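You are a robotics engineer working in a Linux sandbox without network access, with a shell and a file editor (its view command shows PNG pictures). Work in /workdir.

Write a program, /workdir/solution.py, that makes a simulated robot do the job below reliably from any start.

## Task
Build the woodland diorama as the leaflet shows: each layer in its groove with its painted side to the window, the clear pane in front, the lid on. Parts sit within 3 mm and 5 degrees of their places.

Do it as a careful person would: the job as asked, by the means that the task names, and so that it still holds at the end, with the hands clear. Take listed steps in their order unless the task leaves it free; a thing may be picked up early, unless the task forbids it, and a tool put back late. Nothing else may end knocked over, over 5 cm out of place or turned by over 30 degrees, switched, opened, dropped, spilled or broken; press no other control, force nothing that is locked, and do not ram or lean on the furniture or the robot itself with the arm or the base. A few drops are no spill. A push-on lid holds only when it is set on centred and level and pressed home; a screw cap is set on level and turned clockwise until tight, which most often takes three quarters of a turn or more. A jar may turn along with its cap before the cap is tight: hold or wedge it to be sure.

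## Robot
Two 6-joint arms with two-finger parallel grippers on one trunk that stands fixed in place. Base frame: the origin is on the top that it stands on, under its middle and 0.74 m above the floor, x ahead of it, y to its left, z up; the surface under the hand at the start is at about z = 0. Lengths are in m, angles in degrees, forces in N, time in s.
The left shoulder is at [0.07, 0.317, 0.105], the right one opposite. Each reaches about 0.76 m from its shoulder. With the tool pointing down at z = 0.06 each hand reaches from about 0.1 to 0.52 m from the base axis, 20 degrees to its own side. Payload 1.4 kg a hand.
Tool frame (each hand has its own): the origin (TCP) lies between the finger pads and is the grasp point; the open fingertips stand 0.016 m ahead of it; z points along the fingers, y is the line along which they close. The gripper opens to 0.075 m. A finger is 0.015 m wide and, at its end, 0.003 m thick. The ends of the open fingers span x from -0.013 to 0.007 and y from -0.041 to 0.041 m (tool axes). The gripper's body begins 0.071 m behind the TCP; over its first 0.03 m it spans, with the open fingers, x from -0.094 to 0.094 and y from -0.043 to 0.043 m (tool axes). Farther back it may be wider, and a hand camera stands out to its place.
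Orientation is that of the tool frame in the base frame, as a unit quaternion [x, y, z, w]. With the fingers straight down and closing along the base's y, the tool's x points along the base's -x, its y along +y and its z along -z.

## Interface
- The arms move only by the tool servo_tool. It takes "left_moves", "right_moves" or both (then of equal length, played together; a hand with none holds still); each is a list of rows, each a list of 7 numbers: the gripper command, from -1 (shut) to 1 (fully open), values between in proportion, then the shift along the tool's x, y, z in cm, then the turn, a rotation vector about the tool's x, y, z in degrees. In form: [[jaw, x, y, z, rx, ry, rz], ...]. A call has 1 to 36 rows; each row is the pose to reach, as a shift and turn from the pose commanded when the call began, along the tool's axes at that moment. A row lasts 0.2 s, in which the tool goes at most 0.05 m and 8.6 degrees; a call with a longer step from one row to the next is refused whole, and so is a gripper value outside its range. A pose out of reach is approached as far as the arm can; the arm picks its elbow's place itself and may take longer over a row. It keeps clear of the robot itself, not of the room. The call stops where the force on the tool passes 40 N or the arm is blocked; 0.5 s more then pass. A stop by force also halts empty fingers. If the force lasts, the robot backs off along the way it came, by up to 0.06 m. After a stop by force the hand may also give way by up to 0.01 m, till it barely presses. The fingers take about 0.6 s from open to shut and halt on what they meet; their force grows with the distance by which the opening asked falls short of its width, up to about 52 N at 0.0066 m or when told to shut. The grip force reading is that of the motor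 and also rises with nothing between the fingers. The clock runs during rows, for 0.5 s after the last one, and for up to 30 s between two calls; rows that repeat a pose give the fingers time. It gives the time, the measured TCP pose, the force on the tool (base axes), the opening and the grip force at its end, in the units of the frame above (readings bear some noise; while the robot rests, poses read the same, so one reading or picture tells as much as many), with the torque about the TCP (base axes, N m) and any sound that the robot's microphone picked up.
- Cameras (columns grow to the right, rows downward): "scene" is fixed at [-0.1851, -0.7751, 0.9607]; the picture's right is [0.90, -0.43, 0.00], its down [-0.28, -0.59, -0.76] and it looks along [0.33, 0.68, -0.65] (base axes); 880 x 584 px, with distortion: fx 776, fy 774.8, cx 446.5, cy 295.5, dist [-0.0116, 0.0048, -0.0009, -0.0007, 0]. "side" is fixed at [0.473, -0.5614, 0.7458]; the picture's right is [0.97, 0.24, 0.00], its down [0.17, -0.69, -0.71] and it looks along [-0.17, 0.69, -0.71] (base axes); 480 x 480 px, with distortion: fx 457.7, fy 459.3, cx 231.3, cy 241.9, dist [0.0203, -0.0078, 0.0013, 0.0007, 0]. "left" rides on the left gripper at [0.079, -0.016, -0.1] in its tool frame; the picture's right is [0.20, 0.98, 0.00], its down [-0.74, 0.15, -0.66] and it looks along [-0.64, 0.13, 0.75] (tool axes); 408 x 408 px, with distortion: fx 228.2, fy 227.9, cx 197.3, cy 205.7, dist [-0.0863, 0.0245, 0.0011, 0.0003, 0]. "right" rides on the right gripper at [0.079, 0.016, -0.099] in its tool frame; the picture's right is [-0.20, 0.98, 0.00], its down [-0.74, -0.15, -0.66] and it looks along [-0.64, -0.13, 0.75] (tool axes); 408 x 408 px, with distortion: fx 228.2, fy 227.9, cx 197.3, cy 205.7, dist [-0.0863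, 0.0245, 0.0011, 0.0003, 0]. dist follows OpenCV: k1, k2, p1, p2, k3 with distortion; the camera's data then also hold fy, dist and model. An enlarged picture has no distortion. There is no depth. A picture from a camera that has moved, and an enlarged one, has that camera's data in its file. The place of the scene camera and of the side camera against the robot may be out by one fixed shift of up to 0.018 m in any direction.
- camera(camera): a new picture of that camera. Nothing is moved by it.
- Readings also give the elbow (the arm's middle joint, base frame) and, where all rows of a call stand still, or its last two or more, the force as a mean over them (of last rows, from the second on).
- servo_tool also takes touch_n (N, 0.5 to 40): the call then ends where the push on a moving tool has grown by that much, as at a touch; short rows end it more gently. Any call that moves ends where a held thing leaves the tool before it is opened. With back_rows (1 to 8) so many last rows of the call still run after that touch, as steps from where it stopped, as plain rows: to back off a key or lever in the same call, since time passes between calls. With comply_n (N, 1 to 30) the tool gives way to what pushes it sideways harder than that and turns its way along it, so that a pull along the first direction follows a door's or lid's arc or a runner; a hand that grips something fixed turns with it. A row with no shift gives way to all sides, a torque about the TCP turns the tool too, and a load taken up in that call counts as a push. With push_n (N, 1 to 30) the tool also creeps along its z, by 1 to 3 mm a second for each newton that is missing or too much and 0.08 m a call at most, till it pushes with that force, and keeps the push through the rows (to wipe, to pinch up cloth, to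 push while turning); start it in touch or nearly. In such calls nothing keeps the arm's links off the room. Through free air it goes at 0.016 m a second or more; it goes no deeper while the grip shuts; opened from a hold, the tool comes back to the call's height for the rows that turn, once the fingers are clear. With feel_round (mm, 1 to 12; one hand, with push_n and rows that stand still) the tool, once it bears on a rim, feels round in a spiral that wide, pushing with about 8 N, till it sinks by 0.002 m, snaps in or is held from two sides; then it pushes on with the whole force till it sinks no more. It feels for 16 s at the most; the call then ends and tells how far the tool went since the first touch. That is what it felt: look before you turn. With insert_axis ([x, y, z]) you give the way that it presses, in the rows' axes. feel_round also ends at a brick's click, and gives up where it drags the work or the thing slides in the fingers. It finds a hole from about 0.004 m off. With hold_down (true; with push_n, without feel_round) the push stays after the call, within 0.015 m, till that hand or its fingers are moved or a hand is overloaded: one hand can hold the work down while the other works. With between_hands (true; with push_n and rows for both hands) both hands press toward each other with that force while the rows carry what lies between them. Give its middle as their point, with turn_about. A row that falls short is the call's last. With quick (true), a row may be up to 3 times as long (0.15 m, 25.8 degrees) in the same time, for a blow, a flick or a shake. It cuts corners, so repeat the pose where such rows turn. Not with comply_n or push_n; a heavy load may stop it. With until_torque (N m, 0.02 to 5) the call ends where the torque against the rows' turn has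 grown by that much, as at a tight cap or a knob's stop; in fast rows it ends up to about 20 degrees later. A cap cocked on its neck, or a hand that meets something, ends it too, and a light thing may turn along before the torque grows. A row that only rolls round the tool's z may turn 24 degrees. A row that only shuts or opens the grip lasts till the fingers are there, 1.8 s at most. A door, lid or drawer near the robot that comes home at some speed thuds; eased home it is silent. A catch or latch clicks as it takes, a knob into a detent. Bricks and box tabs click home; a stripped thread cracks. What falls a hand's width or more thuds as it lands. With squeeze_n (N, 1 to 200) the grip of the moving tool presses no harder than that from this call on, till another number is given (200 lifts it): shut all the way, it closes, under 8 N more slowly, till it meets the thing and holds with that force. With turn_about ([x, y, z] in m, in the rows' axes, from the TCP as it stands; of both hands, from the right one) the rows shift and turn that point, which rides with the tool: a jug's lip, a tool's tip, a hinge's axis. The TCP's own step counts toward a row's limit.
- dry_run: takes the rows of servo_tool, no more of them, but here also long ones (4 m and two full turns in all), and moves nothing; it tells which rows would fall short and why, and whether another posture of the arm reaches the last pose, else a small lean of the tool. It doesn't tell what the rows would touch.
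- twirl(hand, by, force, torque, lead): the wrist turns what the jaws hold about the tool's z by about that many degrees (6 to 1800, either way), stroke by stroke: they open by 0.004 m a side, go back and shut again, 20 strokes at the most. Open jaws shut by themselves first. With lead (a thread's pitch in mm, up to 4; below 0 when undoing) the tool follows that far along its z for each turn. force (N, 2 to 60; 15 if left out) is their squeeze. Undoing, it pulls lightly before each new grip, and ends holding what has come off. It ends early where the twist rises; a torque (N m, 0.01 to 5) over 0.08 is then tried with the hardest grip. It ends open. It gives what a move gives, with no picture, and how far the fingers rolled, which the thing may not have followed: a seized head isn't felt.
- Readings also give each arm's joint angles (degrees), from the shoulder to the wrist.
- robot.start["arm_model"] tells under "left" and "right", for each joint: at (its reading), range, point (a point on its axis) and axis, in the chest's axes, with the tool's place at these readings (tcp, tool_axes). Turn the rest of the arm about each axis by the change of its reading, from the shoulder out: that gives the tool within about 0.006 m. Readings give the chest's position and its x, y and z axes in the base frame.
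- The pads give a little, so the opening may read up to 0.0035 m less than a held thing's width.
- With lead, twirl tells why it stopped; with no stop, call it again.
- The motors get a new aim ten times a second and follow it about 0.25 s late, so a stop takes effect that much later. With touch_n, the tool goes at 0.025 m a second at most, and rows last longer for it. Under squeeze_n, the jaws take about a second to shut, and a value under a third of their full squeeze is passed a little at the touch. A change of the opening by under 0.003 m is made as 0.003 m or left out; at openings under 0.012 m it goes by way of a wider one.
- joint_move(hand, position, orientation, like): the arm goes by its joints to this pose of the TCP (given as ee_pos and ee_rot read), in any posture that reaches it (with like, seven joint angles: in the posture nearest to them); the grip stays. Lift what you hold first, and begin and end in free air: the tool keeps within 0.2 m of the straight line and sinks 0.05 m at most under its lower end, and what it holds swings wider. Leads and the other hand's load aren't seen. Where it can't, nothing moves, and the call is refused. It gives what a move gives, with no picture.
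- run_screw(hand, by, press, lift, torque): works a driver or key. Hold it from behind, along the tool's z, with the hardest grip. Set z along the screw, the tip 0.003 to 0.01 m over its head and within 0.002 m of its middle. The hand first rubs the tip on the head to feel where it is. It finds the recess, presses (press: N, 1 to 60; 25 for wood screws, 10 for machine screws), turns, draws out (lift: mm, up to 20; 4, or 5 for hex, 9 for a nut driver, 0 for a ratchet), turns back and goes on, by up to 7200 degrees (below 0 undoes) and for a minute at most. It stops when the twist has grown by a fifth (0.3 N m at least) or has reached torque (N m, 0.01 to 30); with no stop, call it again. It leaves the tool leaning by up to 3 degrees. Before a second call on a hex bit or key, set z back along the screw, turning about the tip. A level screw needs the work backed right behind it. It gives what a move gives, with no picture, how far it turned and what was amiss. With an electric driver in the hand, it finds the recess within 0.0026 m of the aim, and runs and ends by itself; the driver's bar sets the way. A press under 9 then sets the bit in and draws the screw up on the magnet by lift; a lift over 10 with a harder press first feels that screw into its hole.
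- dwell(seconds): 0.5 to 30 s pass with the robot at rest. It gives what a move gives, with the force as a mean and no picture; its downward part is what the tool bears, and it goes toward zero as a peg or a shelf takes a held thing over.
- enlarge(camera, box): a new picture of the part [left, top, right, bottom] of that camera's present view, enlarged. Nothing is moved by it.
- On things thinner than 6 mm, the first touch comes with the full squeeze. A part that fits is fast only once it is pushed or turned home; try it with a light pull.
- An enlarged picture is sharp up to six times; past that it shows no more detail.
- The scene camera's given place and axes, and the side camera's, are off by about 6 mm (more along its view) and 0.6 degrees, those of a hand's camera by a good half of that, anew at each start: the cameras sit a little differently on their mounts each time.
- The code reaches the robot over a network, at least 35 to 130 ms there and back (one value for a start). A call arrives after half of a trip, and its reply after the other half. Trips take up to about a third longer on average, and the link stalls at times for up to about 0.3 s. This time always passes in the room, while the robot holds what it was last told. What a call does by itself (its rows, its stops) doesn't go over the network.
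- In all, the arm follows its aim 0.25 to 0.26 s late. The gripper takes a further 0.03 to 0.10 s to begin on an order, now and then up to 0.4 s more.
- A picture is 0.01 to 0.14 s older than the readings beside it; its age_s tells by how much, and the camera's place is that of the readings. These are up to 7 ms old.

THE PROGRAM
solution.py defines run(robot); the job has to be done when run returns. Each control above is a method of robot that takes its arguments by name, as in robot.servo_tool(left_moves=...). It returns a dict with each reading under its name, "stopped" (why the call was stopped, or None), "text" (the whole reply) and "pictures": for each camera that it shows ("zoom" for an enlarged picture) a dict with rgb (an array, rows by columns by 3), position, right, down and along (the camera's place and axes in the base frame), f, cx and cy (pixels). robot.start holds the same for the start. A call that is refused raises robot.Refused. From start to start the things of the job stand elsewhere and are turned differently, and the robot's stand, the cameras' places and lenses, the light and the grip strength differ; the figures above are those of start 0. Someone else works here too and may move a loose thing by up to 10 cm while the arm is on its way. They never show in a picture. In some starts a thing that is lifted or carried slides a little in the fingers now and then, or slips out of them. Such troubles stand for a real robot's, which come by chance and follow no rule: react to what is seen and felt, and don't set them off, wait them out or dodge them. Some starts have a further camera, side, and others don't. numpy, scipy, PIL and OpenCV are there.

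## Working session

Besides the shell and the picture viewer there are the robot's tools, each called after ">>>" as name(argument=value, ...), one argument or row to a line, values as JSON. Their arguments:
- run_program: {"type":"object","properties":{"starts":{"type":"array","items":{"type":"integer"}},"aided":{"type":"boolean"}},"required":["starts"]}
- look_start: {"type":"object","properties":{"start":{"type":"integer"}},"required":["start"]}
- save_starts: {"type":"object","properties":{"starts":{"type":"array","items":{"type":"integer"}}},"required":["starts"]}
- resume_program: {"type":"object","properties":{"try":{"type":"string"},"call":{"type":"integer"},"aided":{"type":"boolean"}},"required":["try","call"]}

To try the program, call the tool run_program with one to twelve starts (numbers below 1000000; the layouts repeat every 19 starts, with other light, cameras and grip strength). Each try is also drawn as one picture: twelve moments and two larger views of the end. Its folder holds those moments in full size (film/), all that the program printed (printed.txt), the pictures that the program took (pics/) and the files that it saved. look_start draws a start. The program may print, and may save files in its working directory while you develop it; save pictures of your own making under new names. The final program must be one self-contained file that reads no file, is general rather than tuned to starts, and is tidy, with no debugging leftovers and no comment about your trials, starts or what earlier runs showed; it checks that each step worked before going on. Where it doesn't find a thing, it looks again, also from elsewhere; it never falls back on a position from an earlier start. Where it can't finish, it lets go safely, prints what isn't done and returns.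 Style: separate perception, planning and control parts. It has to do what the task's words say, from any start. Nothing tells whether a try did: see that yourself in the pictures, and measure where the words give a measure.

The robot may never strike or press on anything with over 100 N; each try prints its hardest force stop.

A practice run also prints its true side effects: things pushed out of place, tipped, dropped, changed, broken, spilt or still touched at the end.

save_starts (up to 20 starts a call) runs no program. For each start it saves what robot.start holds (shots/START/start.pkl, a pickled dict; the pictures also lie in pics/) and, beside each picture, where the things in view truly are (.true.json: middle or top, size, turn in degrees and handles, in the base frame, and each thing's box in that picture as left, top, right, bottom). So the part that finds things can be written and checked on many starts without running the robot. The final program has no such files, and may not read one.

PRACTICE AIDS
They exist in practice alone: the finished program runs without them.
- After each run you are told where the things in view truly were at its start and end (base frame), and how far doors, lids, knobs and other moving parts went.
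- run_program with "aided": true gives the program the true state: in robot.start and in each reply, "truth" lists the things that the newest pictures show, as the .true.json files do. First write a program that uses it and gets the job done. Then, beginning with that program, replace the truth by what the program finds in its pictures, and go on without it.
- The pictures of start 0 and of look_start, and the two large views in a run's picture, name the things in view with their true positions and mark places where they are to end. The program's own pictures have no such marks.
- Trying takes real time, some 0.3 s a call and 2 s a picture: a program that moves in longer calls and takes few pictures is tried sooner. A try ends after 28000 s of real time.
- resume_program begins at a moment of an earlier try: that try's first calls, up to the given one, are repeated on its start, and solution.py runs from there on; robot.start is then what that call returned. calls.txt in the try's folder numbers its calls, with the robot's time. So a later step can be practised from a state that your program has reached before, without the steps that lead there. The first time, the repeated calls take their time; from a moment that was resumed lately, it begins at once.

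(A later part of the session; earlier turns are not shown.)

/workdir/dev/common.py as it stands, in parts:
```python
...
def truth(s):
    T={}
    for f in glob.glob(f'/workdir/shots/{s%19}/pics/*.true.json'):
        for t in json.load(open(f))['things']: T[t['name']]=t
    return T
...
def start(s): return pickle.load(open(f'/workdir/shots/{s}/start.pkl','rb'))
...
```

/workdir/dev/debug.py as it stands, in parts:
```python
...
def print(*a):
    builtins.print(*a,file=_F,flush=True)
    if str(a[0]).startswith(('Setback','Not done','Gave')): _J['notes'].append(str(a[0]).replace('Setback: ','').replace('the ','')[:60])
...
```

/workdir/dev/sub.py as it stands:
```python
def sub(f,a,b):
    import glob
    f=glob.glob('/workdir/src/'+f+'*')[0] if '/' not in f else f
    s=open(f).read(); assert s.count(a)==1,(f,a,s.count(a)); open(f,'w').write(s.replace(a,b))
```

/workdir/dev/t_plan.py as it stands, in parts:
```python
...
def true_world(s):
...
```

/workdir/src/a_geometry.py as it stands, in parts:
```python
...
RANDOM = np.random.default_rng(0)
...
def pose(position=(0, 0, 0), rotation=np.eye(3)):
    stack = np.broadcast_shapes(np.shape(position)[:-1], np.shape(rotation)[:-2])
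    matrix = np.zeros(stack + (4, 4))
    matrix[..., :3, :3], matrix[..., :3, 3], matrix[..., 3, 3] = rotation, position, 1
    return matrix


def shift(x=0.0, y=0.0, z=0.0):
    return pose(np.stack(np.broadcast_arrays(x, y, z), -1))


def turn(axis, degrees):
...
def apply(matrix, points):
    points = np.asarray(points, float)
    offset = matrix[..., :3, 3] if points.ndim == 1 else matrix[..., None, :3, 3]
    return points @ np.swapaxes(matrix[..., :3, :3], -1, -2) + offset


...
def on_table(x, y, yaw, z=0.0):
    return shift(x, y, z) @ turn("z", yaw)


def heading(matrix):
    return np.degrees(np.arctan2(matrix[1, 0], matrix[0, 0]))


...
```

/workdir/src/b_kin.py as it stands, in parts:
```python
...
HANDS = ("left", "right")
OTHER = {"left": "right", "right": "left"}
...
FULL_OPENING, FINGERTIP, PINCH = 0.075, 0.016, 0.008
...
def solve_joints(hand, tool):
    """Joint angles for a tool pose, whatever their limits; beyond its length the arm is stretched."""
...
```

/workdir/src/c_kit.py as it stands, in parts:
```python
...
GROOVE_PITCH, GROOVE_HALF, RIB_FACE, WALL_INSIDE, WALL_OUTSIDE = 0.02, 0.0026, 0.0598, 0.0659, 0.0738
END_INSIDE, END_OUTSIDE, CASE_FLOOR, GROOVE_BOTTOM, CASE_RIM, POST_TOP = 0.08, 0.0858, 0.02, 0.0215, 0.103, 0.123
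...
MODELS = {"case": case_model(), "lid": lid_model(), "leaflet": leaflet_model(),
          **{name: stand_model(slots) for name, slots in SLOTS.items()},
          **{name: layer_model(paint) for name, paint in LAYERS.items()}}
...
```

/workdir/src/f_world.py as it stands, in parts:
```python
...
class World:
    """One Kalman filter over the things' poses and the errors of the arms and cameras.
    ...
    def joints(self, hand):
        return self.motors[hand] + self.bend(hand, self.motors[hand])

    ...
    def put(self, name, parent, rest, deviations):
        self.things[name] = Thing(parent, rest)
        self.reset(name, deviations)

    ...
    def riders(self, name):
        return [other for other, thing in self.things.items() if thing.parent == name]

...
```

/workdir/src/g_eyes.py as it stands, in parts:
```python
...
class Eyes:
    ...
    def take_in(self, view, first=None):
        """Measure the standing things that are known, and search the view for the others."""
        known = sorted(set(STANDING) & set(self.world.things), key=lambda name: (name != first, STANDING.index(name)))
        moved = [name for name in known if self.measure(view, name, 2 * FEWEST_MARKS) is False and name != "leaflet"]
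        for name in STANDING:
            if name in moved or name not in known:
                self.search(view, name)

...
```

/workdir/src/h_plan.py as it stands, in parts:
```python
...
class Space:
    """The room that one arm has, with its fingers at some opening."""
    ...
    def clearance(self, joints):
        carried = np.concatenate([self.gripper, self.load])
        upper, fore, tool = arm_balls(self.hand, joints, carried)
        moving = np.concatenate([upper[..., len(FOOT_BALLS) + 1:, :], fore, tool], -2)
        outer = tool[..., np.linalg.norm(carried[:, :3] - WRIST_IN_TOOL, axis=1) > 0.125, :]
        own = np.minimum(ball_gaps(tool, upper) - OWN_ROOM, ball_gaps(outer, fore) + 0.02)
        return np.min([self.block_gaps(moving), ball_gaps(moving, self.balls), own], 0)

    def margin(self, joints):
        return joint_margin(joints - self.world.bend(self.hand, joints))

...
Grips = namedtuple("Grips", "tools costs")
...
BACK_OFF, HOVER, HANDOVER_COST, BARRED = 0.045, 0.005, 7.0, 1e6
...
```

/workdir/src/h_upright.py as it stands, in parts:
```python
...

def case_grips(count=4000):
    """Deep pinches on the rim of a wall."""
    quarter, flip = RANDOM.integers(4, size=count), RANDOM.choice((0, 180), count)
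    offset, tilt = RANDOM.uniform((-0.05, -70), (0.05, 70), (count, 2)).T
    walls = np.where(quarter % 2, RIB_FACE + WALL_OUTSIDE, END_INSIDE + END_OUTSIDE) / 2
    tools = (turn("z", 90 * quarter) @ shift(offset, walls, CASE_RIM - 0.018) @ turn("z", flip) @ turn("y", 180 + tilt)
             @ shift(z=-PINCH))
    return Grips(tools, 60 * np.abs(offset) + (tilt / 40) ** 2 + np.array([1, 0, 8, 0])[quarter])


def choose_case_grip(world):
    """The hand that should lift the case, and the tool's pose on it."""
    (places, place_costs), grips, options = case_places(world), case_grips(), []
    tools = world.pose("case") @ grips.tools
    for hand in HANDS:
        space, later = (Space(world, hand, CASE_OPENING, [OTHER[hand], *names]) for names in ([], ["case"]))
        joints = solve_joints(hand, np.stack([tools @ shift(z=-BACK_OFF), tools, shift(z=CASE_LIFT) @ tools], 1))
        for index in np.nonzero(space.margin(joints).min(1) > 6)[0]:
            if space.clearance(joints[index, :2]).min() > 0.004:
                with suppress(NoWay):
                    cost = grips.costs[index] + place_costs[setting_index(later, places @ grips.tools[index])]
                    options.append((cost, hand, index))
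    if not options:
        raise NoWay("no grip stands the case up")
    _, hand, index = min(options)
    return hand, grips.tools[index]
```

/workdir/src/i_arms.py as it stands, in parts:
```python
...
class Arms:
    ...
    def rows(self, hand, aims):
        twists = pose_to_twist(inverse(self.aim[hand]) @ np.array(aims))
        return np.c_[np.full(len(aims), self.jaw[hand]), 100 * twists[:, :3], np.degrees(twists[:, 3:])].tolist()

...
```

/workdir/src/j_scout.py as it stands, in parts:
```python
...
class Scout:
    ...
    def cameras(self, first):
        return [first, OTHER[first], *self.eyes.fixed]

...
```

```bash
cd /workdir && cat src/k_*.py src/l_*.py dev/debug.py dev/t_right.py dev/t_r2.py dev/common.py dev/sub.py dev/brief.sh dev/dry.sh
```

```text
# ======================================================================
# Control: handling the parts
# ======================================================================

EASY_STRAIN, LIGHT_SQUEEZE, EDGE_PRESS, FACE_PINCH = 0.005, 15, 0.007, 0.005


class Hands:
    def __init__(self, world, scout, arms):
        self.world, self.scout, self.arms = world, scout, arms

    def close_on(self, hand, name):
        """Shut the fingers on a part, and make sure that it is between them."""
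        world = self.world
        before = world.relative(name, hand)
        self.arms.open_to(hand, 0.0)
        if self.arms.empty(hand) or not -0.003 < handling_of(name).width - self.arms.width(hand) < 0.0037:
            raise Trouble(f"the fingers missed the {name}")
        if name == "lid":
            knob = apply(before, (0, 0, KNOB_MIDDLE))
            world.put(name, hand, shift(y=-knob[1]) @ before, spread(2, 3))
        else:
            normal = before[:3, 1]
            flat = twist_to_pose(np.r_[0, 0, 0, np.cross(normal, (0, np.sign(normal[1]), 0))]) @ before
            world.put(name, hand, shift(y=-flat[1, 3]) @ flat, spread((2, 0.3, 2), (0.3, 1, 0.4)))

    def back_off(self, hand, name):
        """Let go and withdraw. A finger that reaches through a layer's window has little room."""
        arms, wide = self.arms, handling_of(name).wide
        arms.open_to(hand, arms.width(hand) + 0.016 if FACE_PINCH < arms.width(hand) < 0.033 else wide)
        arms.glide(hand, [self.world.pose(hand) @ shift(z=-BACK_OFF)], CAREFUL)

    def pick(self, name):
        """Take a part that stands upright. If that fails, the part is left there and the hand withdraws."""
        world, scout, arms, handling = self.world, self.scout, self.arms, handling_of(name)
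        hand, tool = choose_grip(world, name)
        stand, free = world.things[name], len(handling.lifting) - 1
        group = [stand.parent, name] if stand.parent else [name]
        track = lifting_track(world, hand, name, tool)
        scout.post_watcher(hand, name, tool, solve_joints(hand, track[[0, -1]]))
        arms.open_to(hand, handling.wide)
        arms.travel(hand, solve_joints(hand, track[free]))
        world.doubt(group[0], NUDGED)
        scout.confirm(group, hand)
        track = lifting_track(world, hand, name, tool)
        try:
            arms.glide(hand, track[free::-1], CAREFUL)
            scout.confirm(group, hand)
            track = lifting_track(world, hand, name, tool)
            arms.settle(hand, track[0])
            self.close_on(hand, name)
            arms.glide(hand, track[1:4], GENTLE)
            if stand.parent and arms.strain(hand) > EASY_STRAIN and scout.in_place(stand.parent) is False:
                arms.glide(hand, track[2::-1], GENTLE)
                raise Trouble(f"the {name} sticks in its stand")
        except Trouble:
            arms.open_to(hand, handling.wide)
            if world.holder(name):
                world.put(name, *stand, IN_SLOT)
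            arms.glide(hand, track[3:free + 1], CAREFUL)
            raise
        arms.glide(hand, track[4:], CAREFUL)

    def pick_up(self, name, rescue):
        """Take a fallen layer in whatever way the fingers can get at it."""
        world, scout, arms = self.world, self.scout, self.arms
        hand, way = rescue.hand, world.pose(name) @ rescue.way
        arms.travel(OTHER[hand], viewpoint(world, OTHER[hand], world.outline(name), lambda ways: ways[:, 2],
                                           solve_joints(hand, way[[0, -1]])))
        arms.open_to(hand, rescue.opening)
        arms.travel(hand, solve_joints(hand, way[0]))
        world.doubt(name, NUDGED)
        scout.confirm([name], hand, 2)
        try:
            arms.glide(hand, world.pose(name) @ rescue.way[:2], CAREFUL)
            scout.confirm([name], hand, 2)
            way = world.pose(name) @ rescue.way
            arms.settle(hand, way[1])
            arms.glide(hand, shift(z=-rescue.press) @ way[2:], GENTLE)
            if not rescue.press:
                arms.settle(hand, way[-1])
            arms.open_to(hand, 0.0, LIGHT_SQUEEZE)
            if arms.empty(hand):
                raise Trouble(f"the fingers missed the {name}")
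        except Trouble:
            arms.open_to(hand, rescue.opening)
            arms.glide(hand, way[2::-1], CAREFUL)
            raise
        world.put(name, hand, inverse(rescue.held), 3 * ROUGHLY)
        arms.glide(hand, [pose(rescue.lift) @ way[-1]], GENTLE)
        if arms.empty(hand):
            raise Trouble(f"the {name} did not come along")
        if arms.width(hand) < FACE_PINCH:
            arms.open_to(hand, 0.0)
        scout.find_in_fingers(name, hand)

    def hoist(self, name, hoist):
        """Lift a lying layer between the fingertips of both hands. The soft arms keep up the pressure."""
        world, scout, arms = self.world, self.scout, self.arms
        frame = inverse(world.pose(name)) @ hoist.track[0]
        apart = {hand: shift(x=SIDE[hand] * STAND_OFF) @ hoist.tools[hand] for hand in HANDS}
        for hand in HANDS:
            arms.open_to(hand, 0.0)
            arms.park(hand)
        for hand in HANDS:
            arms.travel(hand, solve_joints(hand, shift(z=BACK_OFF) @ hoist.track[0] @ apart[hand]))
        world.doubt(name, NUDGED)
        scout.confirm([name], "left", 2)
        for hand in HANDS:
            arms.glide(hand, shift(z=[BACK_OFF, STAND_OFF]) @ world.pose(name) @ frame @ apart[hand], CAREFUL)
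        scout.confirm([name], "left", 2)
        start, *carrying, end = world.pose(name) @ frame, *hoist.track[1:]
        paths = {}
        for hand in HANDS:
            arms.settle(hand, shift(z=STAND_OFF) @ start @ apart[hand])
            low, pressed = shift(z=-GRAZING) @ start, shift(x=-SIDE[hand] * EDGE_PRESS) @ hoist.tools[hand]
            paths[hand] = solve_joints(hand, subdivided(
                [world.pose(hand), low @ apart[hand], *(np.array([low, *carrying, end]) @ pressed),
                 end @ apart[hand], carrying[-1] @ apart[hand]], 8))
        world.put(name, None, end @ inverse(frame), ROUGHLY)
        arms.follow(paths, GENTLE)

    def lift_case(self):
        world, scout, arms = self.world, self.scout, self.arms
        hand, tool = choose_case_grip(world)
        way = world.pose("case") @ tool @ shift(z=[-BACK_OFF, 0])
        arms.travel(OTHER[hand], viewpoint(world, OTHER[hand], world.outline("case"), lambda ways: ways[:, 2],
                                           solve_joints(hand, way), distance=0.45))
        arms.open_to(hand, CASE_OPENING)
        arms.travel(hand, solve_joints(hand, way[0]))
        world.doubt("case", ROUGHLY)
        scout.confirm(["case"], hand, 2)
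        way = world.pose("case") @ tool @ shift(z=[-BACK_OFF, 0])
        try:
            arms.glide(hand, way, CAREFUL)
            arms.open_to(hand, 0.0)
            if arms.empty(hand):
                raise Trouble("the fingers missed the case")
        except Trouble:
            self.back_off(hand, "case")
            raise
        world.put("case", hand, world.relative("case", hand), 3 * ROUGHLY)
        arms.glide(hand, [shift(z=CASE_LIFT) @ way[-1]], GENTLE)
        scout.watch("case", hand, wanted=3)

    def hand_over(self, name):
        """Pass a layer to the other hand, in the air between the arms."""
        world, scout, arms, giver = self.world, self.scout, self.arms, self.world.holder(name)
        taker = OTHER[giver]
        place, tool = plan_handover(world, giver, name)
        arms.open_to(taker, LAYER_HANDLING.wide)
        arms.park(taker)
        arms.travel(giver, solve_joints(giver, place @ world.relative(giver, name)))
        arms.travel(taker, solve_joints(taker, place @ tool @ shift(z=-BACK_OFF)))
        scout.watch(name, giver, wanted=3)
        try:
            arms.glide(taker, world.pose(name) @ tool @ shift(z=[-BACK_OFF, 0]), CAREFUL)
            scout.watch(name, giver)
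            arms.settle(taker, world.pose(name) @ tool)
            self.close_on(taker, name)
        finally:
            self.back_off(OTHER[world.holder(name)], name)
        arms.park(giver)

    def way_in(self, hand, name):
        track = seating_track(self.world, hand, name, self.world.relative(hand, name))
        if track is None:
            raise NoWay(f"this grip does not take the {name} to its place")
        return track

    def seat(self, name):
        """Lower a held part into its place under the cameras, and let go."""
        world, scout, arms, handling = self.world, self.scout, self.arms, handling_of(name)
        hand = world.holder(name)
        scout.post_watcher(hand, name, world.relative(hand, name))
        arms.travel(hand, solve_joints(hand, self.way_in(hand, name)[-1]))
        scout.post_watcher(hand, name, world.relative(hand, name))
        world.doubt("case", NUDGED)
        scout.watch(name, OTHER[hand], ["case"])
        track = self.way_in(hand, name)
        arms.glide(hand, track[:-4:-1], GENTLE)
        try:
            scout.watch(name, OTHER[hand], ["case"])
            track = self.way_in(hand, name)
            arms.settle(hand, track[-3], apply(world.relative(name, hand), MODELS[name].feet))
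            arms.glide(hand, track[-4:-6:-1], GENTLE)
            scout.watch(name, OTHER[hand], ["case"])
            if (np.abs(world.off_seat(name)) > (0.004, 0.003, handling.seating[-4][0] - 0.003)).any():
                raise Trouble(f"the {name} caught on the rim")
            track = self.way_in(hand, name)
        except Trouble:
            arms.glide(hand, track[-3:], CAREFUL)
            raise
        arms.glide(hand, track[-6::-1], GENTLE)
        arms.open_to(hand, handling.narrow)
        world.put(name, "case", SEATS[name], LET_GO)
        arms.glide(hand, track[1:3], CAREFUL)

    def set_down(self, name):
        """Stand the case, or lay a part, on a free bit of the table."""
        world, arms, hand = self.world, self.arms, self.world.holder(name)
        tools = (case_places(world)[0] if name == "case" else lying_places(name)) @ world.relative(hand, name)
        tool = tools[setting_index(Space(world, hand, handling_of(name).wide, [OTHER[hand]]), tools)]
        arms.park(OTHER[hand])
        arms.travel(hand, solve_joints(hand, shift(z=BACK_OFF) @ tool), CAREFUL)
        arms.glide(hand, [shift(z=-HOVER) @ tool], GENTLE)
        world.put(name, None, world.pose(name), ROUGHLY)
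        self.back_off(hand, name)


# ======================================================================
# Control: the job, step by step
# ======================================================================

ATTEMPTS, MOST_REGRIPS = 12, 4


def persist(name, step, recover):
    """Try a step on a thing until it works, recovering from each setback."""
    for attempt in range(ATTEMPTS):
        try:
            if attempt:
                recover(name)
            return step(name)
        except Trouble as trouble:
            print(f"Setback: {trouble}.")
    raise Hopeless(f"the {name} could not be put in place")


class Job:
    def __init__(self, robot):
        self.world = World(robot.start)
        self.eyes, self.arms = Eyes(robot, self.world), Arms(robot, self.world)
        self.scout = Scout(self.world, self.eyes, self.arms)
        self.hands = Hands(self.world, self.scout, self.arms)
        self.done = []

    def check_seated(self, name):
        watcher = max(HANDS, key=lambda hand: self.eyes.marks_in_view(hand, name))
        self.scout.confirm(["case", name], watcher, 2)
        if self.world.off_seat(name)[:, 2].max() > 0.0028:
            raise Trouble(f"the {name} is not home")
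        self.world.put(name, "case", SEATS[name], SEATED)

    def take_stock(self, name):
        """After some trouble, find out anew where things are."""
        world, scout, hand = self.world, self.scout, self.world.holder(name)
        if hand and self.arms.empty(hand):
            world.put(name, None, shift(z=-0.03) @ world.pose(name), ROUGHLY)
        parent = world.things[name].parent
        if parent in HANDS:
            if name != "case":
                scout.locate("case")
            world.doubt_grip(name)
            if not self.eyes.look([name], scout.cameras(hand), 2)[0]:
                scout.find_in_fingers(name, hand)
            return
        if parent in SLOTS:
            scout.locate(parent)
            scout.locate("case")
            near = hands_by_nearness(world.middle(name))[0]
            scout.point_camera(near, name, 0.5)
            if self.eyes.look([parent, name], scout.cameras(near))[1]:
                return
        scout.find_fallen(name)
        if name in SEATS and np.less(gap(world.relative(name, "case"), SEATS[name]), (0.005, 4)).all():
            world.put(name, "case", SEATS[name], LET_GO)

    def retrieve(self, name):
        """Pick a fallen layer up, or else bring it to where that can be done."""
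        try:
            rescue = plan_rescue(self.world, name)
        except NoWay:
            hoist = plan_hoist(self.world, name, grounded(self.world, name))
            if hoist is None:
                raise
            self.hands.hoist(name, hoist)
            self.scout.find_fallen(name)
        else:
            self.hands.pick_up(name, rescue)

    def install(self, name):
        """Take a part from wherever it is now to its seat."""
        world, hands = self.world, self.hands
        for _ in range(MOST_REGRIPS + 2):
            parent = world.things[name].parent
            if parent == "case":
                return self.check_seated(name)
            if parent not in HANDS:
                step = hands.pick if parent or name == "lid" else self.retrieve
            elif seating_track(world, parent, name, world.relative(parent, name)) is None:
                step = hands.set_down if name == "lid" else hands.hand_over
            else:
                step = hands.seat
            step(name)
        raise Trouble(f"no grip has taken the {name} to its place")

    def stand_up(self, name):
        """Get the case upright, with its window toward the robot."""
        for _ in range(MOST_REGRIPS):
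            if case_stands_well(self.world):
                return
            if not self.world.holder(name):
                self.hands.lift_case()
            self.hands.set_down(name)
            self.scout.find_fallen(name)
        raise Trouble("no grip has stood the case up")

    def build(self):
        self.scout.survey()
        persist("case", self.stand_up, self.take_stock)
        for name in SEATS:
            persist(name, self.install, self.take_stock)
            self.done.append(name)

    def finish(self):
        """Lay down whatever is still held, and take the hands clear."""
        for name in filter(self.world.holder, list(self.world.things)):
            with suppress(Trouble):
                self.hands.set_down(name)
        for hand in HANDS:
            with suppress(Trouble):
                self.arms.park(hand)


def run(robot):
    job = Job(robot)
    try:
        job.build()
    except (Trouble, Hopeless) as reason:
        print(f"Gave up: {reason}. Not in place: " + ", ".join(name for name in SEATS if name not in job.done) + ".")
    job.finish()


# ---- debug harness (development only)
import pickle, time, traceback, builtins
np.set_printoptions(precision=1, suppress=True, linewidth=200)
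_LOG=[]; _T0=time.time(); _J={'notes':[]}; _F=open('debug.txt','w')
def print(*a):
    builtins.print(*a,file=_F,flush=True)
    if str(a[0]).startswith(('Setback','Not done','Gave')): _J['notes'].append(str(a[0]).replace('Setback: ','').replace('the ','')[:60])
def _tw(m): return np.round(pose_to_twist(m)*[1000,1000,1000,57.3,57.3,57.3],1)+0.0
def _wrap(cls,name,after=None,before=None):
    f=getattr(cls,name,None)
    if f is None: return
    def g(self,*a,**k):
        if before: before(self,*a,**k)
        r=f(self,*a,**k)
        if after: after(self,r,*a,**k)
        return r
    setattr(cls,name,g)
_views={}
def _fit(w,f,view,name,*a,**k):
    if not hasattr(view,'_d'): view._d=dict(camera=view.camera,cast=view.cast,jpg=cv2.imencode('.jpg',view.rgb,[1,92,cv2.IMWRITE_JPEG_SAMPLING_FACTOR,cv2.IMWRITE_JPEG_SAMPLING_FACTOR_444])[1],pose=view.pose,focal=view.focal,centre=view.centre,dist=view.dist)
    st=RANDOM.bit_generator.state
    c=w.sight(view,name).colour_match(f.pose) if f.count else []
    RANDOM.bit_generator.state=st
    print(f'    fit#{len(_LOG)} {view.camera} {name} {f.score:.2f} n{f.count} c{np.mean(c) if len(c) else -1:.2f}/{len(c)}',_tw(inverse(w.in_camera(view.camera,name)())@f.pose))
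    _LOG.append(dict(view=view._d,name=name,fit=tuple(f),world=_snap(w),call=_J['n']))
def _snap(w): return dict(mean=w.mean.copy(),cov=w.cov.astype(np.float32),places=dict(w.places),things={k:tuple(v) for k,v in w.things.items()},missing=set(w.missing),motors=dict(w.motors),opening=dict(w.opening),mounts=w.mounts)
_wrap(World,'fit',_fit)
_wrap(Job,'__init__',lambda j,r,*a:_J.update(j=j))
_ALL=[c for c in list(globals().values()) if isinstance(c,type) and c.__name__ in('Job','Scout','Hands','Builder')]
for _c in _ALL:
  for _n in ('survey','pick','seat','hand_over','take_stock','press_home','locate','set_down','stand_case_up','find_standing','check_seated','find_fallen','find_in_fingers','search_site','pick_up','finish'):
    _wrap(_c,_n,before=lambda j,*a,_n=_n,**k:print(f'{_n} {[x for x in a if isinstance(x,str)]} t={j.arms.readings["time_s"]} real={time.time()-_T0:.0f} call={_J["n"]}'))
  _wrap(_c,'watch',lambda j,r,name,*a,**k:print('  off seat',_tw(inverse(SEATS[name])@j.world.relative(name,'case')),'in hand',_tw(twist_to_pose(j.world.value(name)))))
  def _grip(j,r,hand,name):
    t=j.world.relative(hand,name); print('  grip',hand,'pinch',apply(t,[0,0,PINCH])*1000,'z',t[:3,2].round(2).tolist(),'w',j.arms.readings[hand+'_width'],j.arms.readings[hand+'_grasp_force'])
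  _wrap(_c,'close_on',_grip)
  _wrap(_c,'check_seated',lambda j,r,name:(print('  SEATED',name,_tw(inverse(SEATS[name])@j.world.relative(name,'case')))))
  _wrap(_c,'survey',lambda j,r:[print('  ',n,t.parent,_tw(j.world.relative(n,t.parent))) for n,t in j.world.things.items()])
_fp=find_part; _FINDS=[]
def _vd(view): return dict(camera=view.camera,cast=view.cast,jpg=cv2.imencode('.png',view.rgb)[1],pose=view.pose,focal=view.focal,centre=view.centre,dist=view.dist)
def find_part(name,G,prior):
    r=_fp(name,G,prior); print(f'  FIND#{len(_FINDS)}',name,type(prior).__name__,len(G),f'score {r[1]:.2f} middle',apply(r[0],FALLEN_MODELS[name].middle)*1000,'y',r[0][:3,1].round(2).tolist(),'z',r[0][:3,2].round(2).tolist(),*([_tw(inverse(prior.last)@r[0])] if hasattr(prior,'last') else []))
    _FINDS.append(dict(name=name,found=r,site=prior.site,last=getattr(prior,'last',None),glimpses=[(_vd(v),_snap(x)) for v,x in G])); pickle.dump(_FINDS,open('finds.pkl','wb')); return r
_pr=plan_rescue
def plan_rescue(w,n,*a):
    r=_pr(w,n,*a); print('  RESCUE',f'{r.cost:.1f} {r.hand} open{r.opening} tip{np.round(apply(r.held,(0,0,FINGERTIP))*1000).astype(int)} pitch{gap(r.way[-1],r.held)[1]:.0f} p{r.press*1000:.0f} lift{np.round(r.lift*100).astype(int)}'); return r
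_wrap(Arms,'settle',lambda s,r,*a,**k:print(f'  settled {r*1000:.1f} in',_J['n']-_J['s']),lambda *a,**k:_J.update(s=_J['n']))
class _Spy:
    def __init__(s,r): s._r=r; _J['n']=0; _J['calls']=[]
    def __getattr__(s,n):
        f=getattr(s._r,n)
        if n in('start','Refused'): return f
        def g(**k):
            z=f(**k); _J['n']+=1
            for h in [h for h in HANDS if h+'_moves' in k]:
                a=_J['j'].arms; row=np.array(k[h+'_moves'][-1]); aim=a.aim[h]@twist_to_pose(np.r_[row[1:4]/100,np.radians(row[4:])])
                print(f'      call{_J["n"]} {h} rows{len(k[h+"_moves"])} lag',solve_joints(h,aim)-solve_joints(h,read_pose(z,h)),f'strain {gap(aim,read_pose(z,h))[0]*1000:.1f}','F',z[h+'_ft_force'],'w',z[h+'_width'],z['stopped'] or '')
                extra=[l for l in z['text'].split('\n') if not l.startswith(('left_','right_','chest','time_s','truth')) and l.strip() and 'joints allow' not in l]
                if extra: print('      TEXT',' / '.join(extra)[:400])
                _J['calls'].append((k,aim,{a:b for a,b in z.items() if a not in('pictures','text')},_J['n']))
            if z.get('truth') and z.get('pictures'): _J.setdefault('truth',[]).append((_J['n'],z['truth']))
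            return z
        return g
_run=run
def _revive(robot,name):
    """A Job in the state in which an earlier try ended."""
    import glob
    L=pickle.load(open(glob.glob(f'/workdir/runs/{name}/log.pkl')[0],'rb')); now=robot.start
    robot.start=L['start']; j=Job(robot); w=j.world; s=L['end']; _J['start']=L['start']
    w.mean=s['mean'].copy(); w.cov=s['cov'].astype(float); w.places=dict(s['places']); w.things={k:Thing(*v) for k,v in s['things'].items()}; w.motors=dict(s['motors']); w.opening=dict(s['opening']); w.missing=set(s['missing'])
    a=j.arms
    if 'arms' in L: a.aim,a.jaw=L['arms']
    else:
        for k,_,z,n in L['calls']:
            h='left' if 'left_moves' in k else 'right'; row=np.array(k[h+'_moves'][-1]); a.aim[h]=a.aim[h]@twist_to_pose(np.r_[row[1:4]/100,np.radians(row[4:])]); a.jaw[h]=row[0]
            if z['stopped']: a.aim={h:read_pose(z,h) for h in HANDS}
    a.readings=now if 'left_ee_pos' in now else L['calls'][-1][2]; w.note_readings(a.readings)
    j.done=[n for n in SEATS if w.things.get(n) and w.things[n].parent=='case']
    return j
def run(robot):
    try: _run(_Spy(robot))
    except Exception as e: print(traceback.format_exc()[-900:]); _J['notes'].append('EXC '+repr(e)[:100])
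    w=_J['j'].world
    for h in HANDS: print(h,*[f'{k} {np.round(w.value((h,k)),2).tolist()}' for k in ('offset','sag','slack')],_tw(twist_to_pose(w.value((h,'mount')))))
    pickle.dump(dict(log=_LOG,calls=_J['calls'],truth=_J.get('truth'),end=_snap(w),arms=(_J['j'].arms.aim,_J['j'].arms.jaw),start=_J.get('start') or dict(robot.start)),open('log.pkl','wb'))
    builtins.print(f'done={len(_J["j"].done)} real={time.time()-_T0:.0f} cpu={time.process_time():.0f} calls={_J["n"]}',' | '.join(_J['notes'])[-500:])
from t_plan import *
TIP=[turn("x", 93.7) @ shift(y=half,z=-.019) @ turn("z", 90 * q) for q, half in enumerate((0.092, 0.08) * 2)]
rg=np.random.default_rng(1)
for s in [4]+list(range(19))*int(sys.argv[1]):
    w=true_world(s); w.missing=set()
    if s==4: w.put('leaflet',None,on_table(.575,-.2,-90),np.zeros(6))
    for h in HANDS: w.motors[h]=raised(SIDE[h]*10)
    for k in range(999):
        q=rg.integers(4); yaw=rg.uniform(0,360); m=w.middle('case')[:2]+rg.normal(0,.06,2) if s!=4 else 0
        if s==4: q,yaw,m=3,-30,np.array([.396,-.097])
        P=turn('z',yaw)@TIP[q]; P=shift(*(m-apply(P,MODELS['case'].middle)[:2]))@P
        if Space(w,'left',0.,['case']).block_gaps(move_balls(shift(z=.003)@P,part_balls('case')))>.001 and .2<m[0]<.43 or s==4: break
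    w.put('case',None,P,np.zeros(6)); t0=time.time()
    try:
        h,t=choose_case_grip(w); PL=case_places(w)[0]; pl=PL[setting_index(Space(w,h,.03,['case',OTHER[h]]),PL@t)]; o=f'{h} pinch {(apply(t,[0,0,PINCH])*1000).round()} tilt {np.degrees(np.arccos(-t[2,2])):.0f} z {apply(P@t,[0,0,0])[2]:.2f} to {pl[:2,3].round(2)} {heading(pl):.0f}'
        w.put('case',h,inverse(t),np.zeros(6)); o+=f' path {len(Space(w,h,.014).path(solve_joints(h,shift(z=CASE_LIFT)@P@t),solve_joints(h,shift(z=BACK_OFF)@pl@t)))}'
    except NoWay as e: o=str(e)
    print(s,q,m.round(2),f'opens to {np.degrees(np.arctan2(P[1,2],P[0,2])):.0f}',o,f'{time.time()-t0:.1f}s')
from t_plan import *
TIP=[turn("x", 93.7) @ shift(y=half,z=-.019) @ turn("z", 90 * q) for q, half in enumerate((0.092, 0.08) * 2)]
w=true_world(4); w.missing=set()
P=turn('z',-30)@TIP[3]; P=shift(*(np.array([.396,-.097])-apply(P,MODELS['case'].middle)[:2]))@P; w.put('case',None,P,np.zeros(6)); print(P, w.pose('leaflet')[:3,3])
for t,h in product(case_grips(),HANDS):
    sp=Space(w,h,CASE_OPENING,[OTHER[h]]); q=solve_joints(h,P@t@shift(z=[-CASE_LIFT,0]))
    if sp.margin(q).min()>0:
        q2=solve_joints(h,shift(z=[0,.07])@between_stands(w)@t)
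        print(h,(apply(t,[0,0,PINCH])*1000).round(),t[:3,2].round(1),sp.margin(q).round(),(sp.clearance(q)*1000).round(),sp.margin(q2).round(),q2[0].round())
import sys,glob,json,pickle,os
def load_src(g,upto=None):
    for f in sorted(glob.glob('/workdir/src/*.py')):
        exec(compile(open(f).read(),f,'exec'),g)
        if upto and os.path.basename(f).startswith(upto): break
load_src(globals())
np.set_printoptions(precision=4,suppress=True,linewidth=170)
def truth(s):
    T={}
    for f in glob.glob(f'/workdir/shots/{s%19}/pics/*.true.json'):
        for t in json.load(open(f))['things']: T[t['name']]=t
    return T
def tpose(t): return on_table(t['centre'][0],t['centre'][1],t['yaw'])
def start(s): return pickle.load(open(f'/workdir/shots/{s}/start.pkl','rb'))
def loadlog(run): return pickle.load(open(glob.glob(f'/workdir/runs/{run}*/log.pkl')[0],'rb'))
def sheet(ims,cols,out='/workdir/v/a.png',size=None,labels=None):
    ims=[np.ascontiguousarray(i) for i in ims]
    if size: ims=[cv2.resize(i,(int(i.shape[1]*size/i.shape[0]),size),interpolation=cv2.INTER_AREA if i.shape[0]>size else cv2.INTER_CUBIC) for i in ims]
    h=max(i.shape[0] for i in ims); w=max(i.shape[1] for i in ims); rows=-(-len(ims)//cols)
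    S=np.zeros((rows*h,cols*w,3),np.uint8)
    for k,i in enumerate(ims):
        i=i.copy(); cv2.putText(i,str(labels[k] if labels else k),(4,16),0,0.55,(255,0,255),2)
        S[k//cols*h:k//cols*h+i.shape[0],k%cols*w:k%cols*w+i.shape[1]]=i
    cv2.imwrite(out,S[:,:,::-1])
def overlay(view,items,k=2):
    im=cv2.resize((255*(view.rgb/255.)**.8).astype(np.uint8),None,fx=k,fy=k,interpolation=cv2.INTER_CUBIC)
    for px,al,w in items:
        for p,a,c in zip(px,al,w):
            p=(p+.5)*k-.5
            if np.abs(p).max()>1e4: continue
            cv2.line(im,tuple(((p-2*a)*16).astype(int).tolist()),tuple(((p+2*a)*16).astype(int).tolist()),(0,255,0) if c>.5 else (255,0,0),1,cv2.LINE_AA,4)
    return im
def restore(L,snap):
    w=World(L['start']); w.mean=snap['mean'].copy(); w.cov=snap['cov'].astype(float); w.places=dict(snap['places']); w.things={k:Thing(*v) for k,v in snap['things'].items()}
    w.motors=dict(snap['motors']); w.opening=dict(snap['opening']); w.missing=set(snap.get('missing',())); return w
def logview(d):
    p=d['pose']; return View(d['camera'],dict(rgb=cv2.imdecode(d['jpg'],1),right=p[:3,0],down=p[:3,1],along=p[:3,2],position=p[:3,3],f=d['focal'][0],fy=d['focal'][1],cx=d['centre'][0],cy=d['centre'][1],dist=d['dist']),d['cast'])
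def drawfit(w,view,name,P,k=1):
    e=Edges(w.sight(view,name),P,np.diag(MODEL_ERROR**2))
    if e.count<8: return overlay(view,[],k)
    e.settle(np.zeros((1,6)),np.zeros(6),np.diag(MODEL_ERROR**-2.)*100)
    return overlay(view,[(e.pixels,e.along,e.sure)],k)
def sub(f,a,b):
    import glob
    f=glob.glob('/workdir/src/'+f+'*')[0] if '/' not in f else f
    s=open(f).read(); assert s.count(a)==1,(f,a,s.count(a)); open(f,'w').write(s.replace(a,b))
grep -E "^(Setback|Gave|find_|pick_up|hand_over|set_down|stand_case|Traceback|[A-Za-z]*Error)|FIND|RESCUE|SEATED" "$@" | sed -E 's/ +/ /g; s/ layer//; s/real=//; s/ middle//' | cut -c1-150
export OMP_NUM_THREADS=1 OPENBLAS_NUM_THREADS=1; cd /workdir/dev
python3 t_dry2.py $1 0 1 2 3 5 6 7 8 9 > /tmp/p1.txt 2>&1 &
python3 t_dry2.py $1 10 11 12 13 14 15 16 17 18 > /tmp/p2.txt 2>&1; wait; cat /tmp/p1.txt /tmp/p2.txt
```

```bash
cd /workdir/dev && ls ../shots/4/pics ../shots/23/pics ../shots/42/pics && cat t_plan.py && python3 -c "
from common import *
for k,v in truth(4).items(): print(k,v.get('centre'),v.get('size'),v.get('yaw'),{a:b for a,b in v.items() if a not in('name','centre','size','yaw','box')})
"
```

```text
../shots/23/pics:
000_left.json
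000_left.png
000_left.true.json
000_right.json
000_right.png
000_right.true.json
000_scene.json
000_scene.png
000_scene.true.json
000_side.json
000_side.png
000_side.true.json

../shots/4/pics:
000_left.json
000_left.png
000_left.true.json
000_right.json
000_right.png
000_right.true.json
000_scene.json
000_scene.png
000_scene.true.json
000_side.json
000_side.png
000_side.true.json

../shots/42/pics:
000_left.json
000_left.png
000_left.true.json
000_right.json
000_right.png
000_right.true.json
000_scene.json
000_scene.png
000_scene.true.json
000_side.json
000_side.png
000_side.true.json
from common import *
import time
def true_world(s):
    w=World(start(s)); T=truth(s); z=np.zeros(6)
    for n,t in T.items():
        k={'diorama case':'case','layer rack':'rack','lid board':'board','diorama leaflet':'leaflet'}.get(n)
        if k: w.put(k,None,tpose(t),z)
    if 'leaflet' not in w.things: w.put('leaflet',None,on_table(.62,.05,-90) if w.pose('case')[1,3]>0 else on_table(.55,-.2,-90),z)
    for n,t in T.items():
        k='lid' if n=='skylight lid' else next((l for l in LAYERS if l.split()[0]==n.split()[0]),None)
        if k:
            p='board' if k in('lid','teal layer','clear pane') else 'rack'; w.put(k,p,inverse(w.pose(p))@tpose(t)@shift(z=.008),z)
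    return w
def desc(t):
    p=apply(t,[0,0,PINCH]); return f'f{int(t[1,1]<0)} t{np.degrees(np.arctan2(-t[2,0],-t[2,2])):.0f} ({p[0]*1000:.0f},{p[2]*1000:.0f})'
if __name__=='__main__':
  for s in map(int,sys.argv[1:]):
    w=true_world(s); o=f'{s:2d}'; t0=time.time()
    for n in SEATS:
        g=handling_of(n).grips
        L={h:lifting_tracks(w,h,n,g.tools)[0]+g.costs for h in HANDS}; S={h:seating_tracks(w,h,n,g.tools)[0] for h in HANDS}
        c=[np.array([L[h]+F[h] for h in HANDS]) for F in ([finishing_costs(S,k) for k in range(3)] if n!='lid' else [S])]
        h,i=np.unravel_index(c[-1].argmin(),c[-1].shape)
        o+=f' | {HANDS[h][0]} {desc(g.tools[i])} '+'/'.join(dict.fromkeys(f'{min(99,x.min()):.0f}' for x in c))
        w.put(n,'case',SEATS[n],np.zeros(6))
    print(o,f'{time.time()-t0:.0f}s',flush=True)
diorama case [0.396, -0.097, 0.082] [0.16, 0.184, 0.123] 99.0 {'tilt': 94, 'foot_top_z': [-0.007, 0.171]}
blue sky layer [0.304, 0.103, 0.058] [0.13, 0.004, 0.1] -105.0 {'tilt': 0, 'foot_top_z': [0.008, 0.108]}
purple mountain layer [0.174, 0.138, 0.058] [0.13, 0.004, 0.1] -105.0 {'tilt': 0, 'foot_top_z': [0.008, 0.108]}
teal hill layer [0.226, -0.435, 0.058] [0.13, 0.004, 0.1] -87.0 {'tilt': 0, 'foot_top_z': [0.008, 0.108]}
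green fir layer [0.392, 0.081, 0.058] [0.13, 0.004, 0.1] -105.0 {'tilt': 0, 'foot_top_z': [0.008, 0.108]}
yellow fence layer [0.261, 0.115, 0.058] [0.13, 0.004, 0.1] -105.0 {'tilt': 0, 'foot_top_z': [0.008, 0.108]}
red toadstool layer [0.348, 0.092, 0.058] [0.13, 0.004, 0.1] -105.0 {'tilt': 0, 'foot_top_z': [0.008, 0.108]}
black bough layer [0.217, 0.126, 0.058] [0.13, 0.004, 0.1] -105.0 {'tilt': 0, 'foot_top_z': [0.008, 0.108]}
clear pane [0.184, -0.437, 0.058] [0.13, 0.004, 0.1] -87.0 {'tilt': 0, 'foot_top_z': [0.008, 0.108]}
skylight lid [0.348, -0.429, 0.036] [0.158, 0.182, 0.055] -87.0 {'tilt': 0, 'foot_top_z': [0.008, 0.063]}
lid board [0.306, -0.431, 0.014] [0.2, 0.28, 0.028] -87.0 {'tilt': 0, 'foot_top_z': [0.0, 0.028]}
ledger paper pad [0.58, 0.31, 0.006] [0.254, 0.203, 0.011] -93.0 {'tilt': 0, 'foot_top_z': [0.0, 0.011]}
layer rack [0.283, 0.109, 0.014] [0.2, 0.28, 0.028] -105.0 {'tilt': 0, 'foot_top_z': [0.0, 0.028]}
floral paper pad [0.58, -0.575, 0.006] [0.254, 0.203, 0.011] -88.0 {'tilt': 0, 'foot_top_z': [0.0, 0.011]}
```

View /workdir/shots/4/pics/000_scene.png

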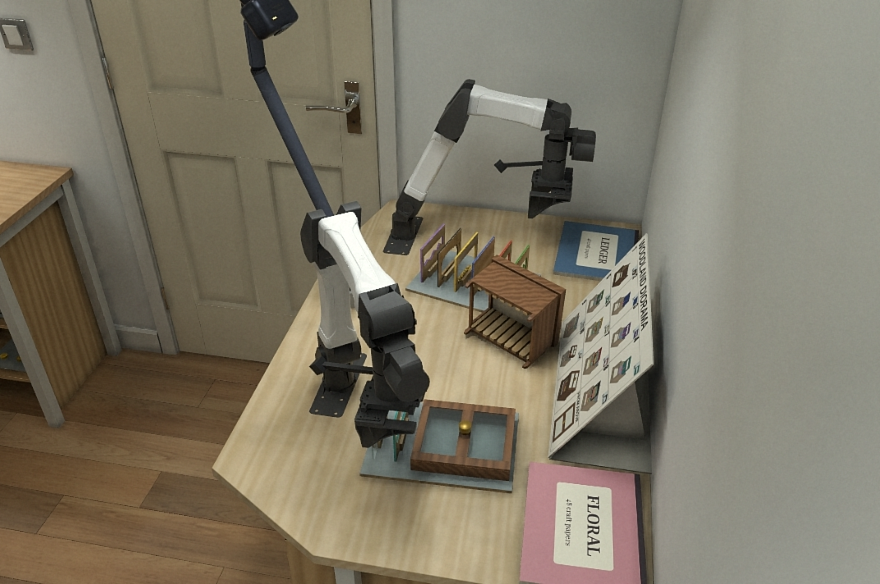

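```bash
cd /workdir/dev && export OMP_NUM_THREADS=1 OPENBLAS_NUM_THREADS=1 && cat > t_r2.py <<'E'
from t_plan import *
class R: start=start(4)
w0=World(R.start); e=Eyes(R,w0)
for c in e.fixed: e.take_in(w0.cameras[c])
print({n:(w0.pose(n)[:2,3].round(3),round(heading(w0.pose(n)))) for n in w0.riders(None)})
TIP=[turn("x", 93.7) @ shift(y=half,z=-.019) @ turn("z", 90 * q) for q, half in enumerate((0.092, 0.08) * 2)]
w=true_world(4); w.missing=set(); w.put('leaflet',None,w0.pose('leaflet'),np.zeros(6))
P=turn('z',-30)@TIP[3]; P=shift(*(np.array([.396,-.097])-apply(P,MODELS['case'].middle)[:2]))@P; w.put('case',None,P,np.zeros(6)); print(P)
G=case_grips(); rows=[]
for h in HANDS:
    sp=Space(w,h,CASE_OPENING,[OTHER[h]]); s2=Space(w,h,CASE_OPENING,[OTHER[h],'case']); s3=Space(w,h,CASE_OPENING,[OTHER[h],'case','leaflet'])
    for t in G.tools:
        q=solve_joints(h,P@t@shift(z=[-BACK_OFF,0]))
        if sp.margin(q).min()>3: rows.append((sp.clearance(q).min(),h,(apply(t,[0,0,PINCH])*1000).round(),t[:3,2].round(1),t[:3,0].round(1),sp.margin(q).round(),*[(s.clearance(q)*1000).round() for s in(sp,s2,s3)]))
for r in sorted(rows,key=lambda r:-r[0])[:14]: print(*r[1:])
E
python3 t_r2.py
```

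```text
{'board': (array([ 0.331, -0.427]), -87), 'leaflet': (array([ 0.639, -0.192]), -89), 'rack': (array([0.304, 0.114]), -105)}
[[ 0.0323  0.866  -0.499   0.4267]
 [ 0.0559 -0.5    -0.8642 -0.0439]
 [-0.9979 -0.     -0.0645  0.0811]
 [ 0.      0.      0.      1.    ]]
right [-14.  83.  85.] [ 0.3 -0.  -1. ] [ 1.  -0.   0.3] [15. 22.] [ 8. -1.] [ 8. -1.] [ 8. -1.]
right [ -7. -83.  85.] [ 0.3 -0.  -1. ] [ 1.  -0.   0.3] [ 8. 11.] [ 9. -2.] [ 9. -1.] [ 9. -1.]
right [-30.  83.  85.] [ 0.1 -0.  -1. ] [ 1.  -0.   0.1] [11. 19.] [ 3. -2.] [ 3. -1.] [ 3. -1.]
right [-11. -83.  85.] [ 0.3 -0.  -1. ] [ 1.  -0.   0.3] [ 9. 11.] [14. -2.] [14.  3.] [14.  3.]
right [  4. -83.  85.] [ 0.4 -0.  -0.9] [ 0.9 -0.   0.4] [10. 13.] [11. -3.] [11. -3.] [11. -3.]
right [-40.  83.  85.] [ 0. -0. -1.] [ 1. -0.  0.] [10. 16.] [-3. -4.] [-3. -2.] [-3. -2.]
right [-30.  83.  85.] [ 0.2 -0.  -1. ] [ 1.  -0.   0.2] [14. 21.] [16. -4.] [19. 12.] [19. 12.]
left [-67.  14.  85.] [ 0.   0.9 -0.5] [-0.  -0.5 -0.9] [4. 9.] [ 9. -4.] [45. 52.] [45. 52.]
right [ -2. -83.  85.] [ 0.4 -0.  -0.9] [ 0.9 -0.   0.4] [11. 13.] [16. -4.] [16.  3.] [16.  3.]
right [-31.  83.  85.] [ 0.1 -0.  -1. ] [ 1.  -0.   0.1] [10. 18.] [-3. -4.] [-3. -4.] [-3. -4.]
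right [-48.  83.  85.] [ 0.3 -0.  -1. ] [ 1.  -0.   0.3] [16. 23.] [11. -4.] [29. 38.] [29. 38.]
right [-41.  83.  85.] [ 0.2 -0.  -1. ] [ 1.  -0.   0.2] [14. 21.] [12. -4.] [22. 23.] [22. 23.]
right [-49. -83.  85.] [ 0.5 -0.  -0.9] [ 0.9 -0.   0.5] [32. 31.] [11. -4.] [54. 73.] [54. 73.]
right [-48.  83.  85.] [ 0.3 -0.  -1. ] [ 1.  -0.   0.3] [16. 23.] [11. -4.] [29. 39.] [29. 39.]
```

```bash
cd /workdir/dev && export OMP_NUM_THREADS=1 OPENBLAS_NUM_THREADS=1 && python3 - <<'E'
from sub import sub
sub('h_u','''def case_grips(count=4000):
    """Deep pinches on the rim of a wall."""
    quarter, flip = RANDOM.integers(4, size=count), RANDOM.choice((0, 180), count)
    offset, tilt = RANDOM.uniform((-0.05, -70), (0.05, 70), (count, 2)).T
    walls = np.where(quarter % 2, RIB_FACE + WALL_OUTSIDE, END_INSIDE + END_OUTSIDE) / 2
    tools = (turn("z", 90 * quarter) @ shift(offset, walls, CASE_RIM - 0.018) @ turn("z", flip) @ turn("y", 180 + tilt)
             @ shift(z=-PINCH))
    return Grips(tools, 60 * np.abs(offset) + (tilt / 40) ** 2 + np.array([1, 0, 8, 0])[quarter])''',
'''def case_grips(count=20000):
    """Pinches on the rim of a wall, if possible not on the window."""
    quarter, flip = RANDOM.integers(4, size=count), RANDOM.choice((0, 180), count)
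    offset, depth, tilt = RANDOM.uniform((-0.05, 0.01, -70), (0.05, 0.025, 70), (count, 3)).T
    walls = np.where(quarter % 2, RIB_FACE + WALL_OUTSIDE, END_INSIDE + END_OUTSIDE) / 2
    tools = (turn("z", 90 * quarter) @ shift(offset, walls, CASE_RIM - depth) @ turn("z", flip) @ turn("y", 180 + tilt)
             @ shift(z=-PINCH))
    return Grips(tools, 60 * np.abs(offset) + 0.05 / depth + (tilt / 40) ** 2 + np.array([1, 0, 20, 0])[quarter])''')
sub('h_u',"space.clearance(joints[index, :2]).min() > 0.004","space.clearance(joints[index, :2]).min() > 0.003")
sub('/workdir/dev/t_right.py',"on_table(.575,-.2,-90)","on_table(.617,-.195,-90)")
sub('/workdir/dev/debug.py',"'stand_case_up'","'lift_case'")
sub('/workdir/dev/brief.sh',"stand_case","lift_case")
E
python3 t_right.py 1
```

```text
4 3 [ 0.4 -0.1] opens to -120 no grip stands the case up 1.0s
0 2 [0.28 0.2 ] opens to -38 right pinch [  1. -83.  79.] tilt 30 z 0.17 to [0.29 0.09] -92 path 4 2.7s
1 3 [0.33 0.15] opens to -152 left pinch [-4. 83. 78.] tilt 20 z 0.08 to [0.3  0.09] -89 path 4 9.1s
2 1 [ 0.26 -0.23] opens to -80 right pinch [-25. -83.  93.] tilt 58 z 0.06 to [ 0.31 -0.21] -98 path 5 1.5s
3 3 [0.25 0.15] opens to -166 left pinch [ 5. 83. 80.] tilt 45 z 0.08 to [0.3  0.07] -87 path 4 2.4s
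4 3 [ 0.4 -0.1] opens to -120 no grip stands the case up 1.0s
5 1 [ 0.26 -0.21] opens to -17 no grip stands the case up 0.4s
6 2 [0.35 0.11] opens to 171 right pinch [-67.  -0.  79.] tilt 34 z 0.09 to [0.29 0.07] -88 path 2 8.4s
7 3 [ 0.3  -0.13] opens to -32 no grip stands the case up 0.3s
8 2 [0.37 0.  ] opens to -76 right pinch [67. -8. 79.] tilt 31 z 0.10 to [0.3 0.1] -94 path 4 6.0s
9 1 [ 0.27 -0.27] opens to 141 right pinch [ 7. 83. 79.] tilt 42 z 0.09 to [ 0.3 -0.2] -90 path 4 4.0s
10 0 [0.32 0.13] opens to 4 no grip stands the case up 0.3s
11 2 [ 0.21 -0.18] opens to -179 left pinch [67. -2. 81.] tilt 46 z 0.09 to [ 0.3  -0.16] -113 path 4 1.9s
12 2 [0.28 0.07] opens to 156 left pinch [-67.  -8.  85.] tilt 16 z 0.10 to [0.28 0.1 ] -75 path 2 1.7s
13 3 [0.39 0.05] opens to -140 left pinch [  3. -83.  79.] tilt 37 z 0.08 to [0.3  0.11] -90 path 4 2.3s
14 2 [0.34 0.05] opens to -87 right pinch [-67. -19.  81.] tilt 12 z 0.11 to [0.3  0.03] -90 path 4 3.5s
15 1 [0.26 0.09] opens to -149 left pinch [-26. -83.  79.] tilt 43 z 0.06 to [0.32 0.14] -134 path 4 1.8s
16 2 [0.29 0.14] opens to -160 left pinch [-67.  -2.  80.] tilt 30 z 0.09 to [0.3 0.1] -91 path 4 8.5s
17 2 [ 0.22 -0.26] opens to 84 left pinch [-67. -10.  81.] tilt 14 z 0.10 to [ 0.31 -0.16] -87 path 4 6.2s
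18 2 [ 0.33 -0.23] opens to -81 no grip stands the case up 0.4s
```

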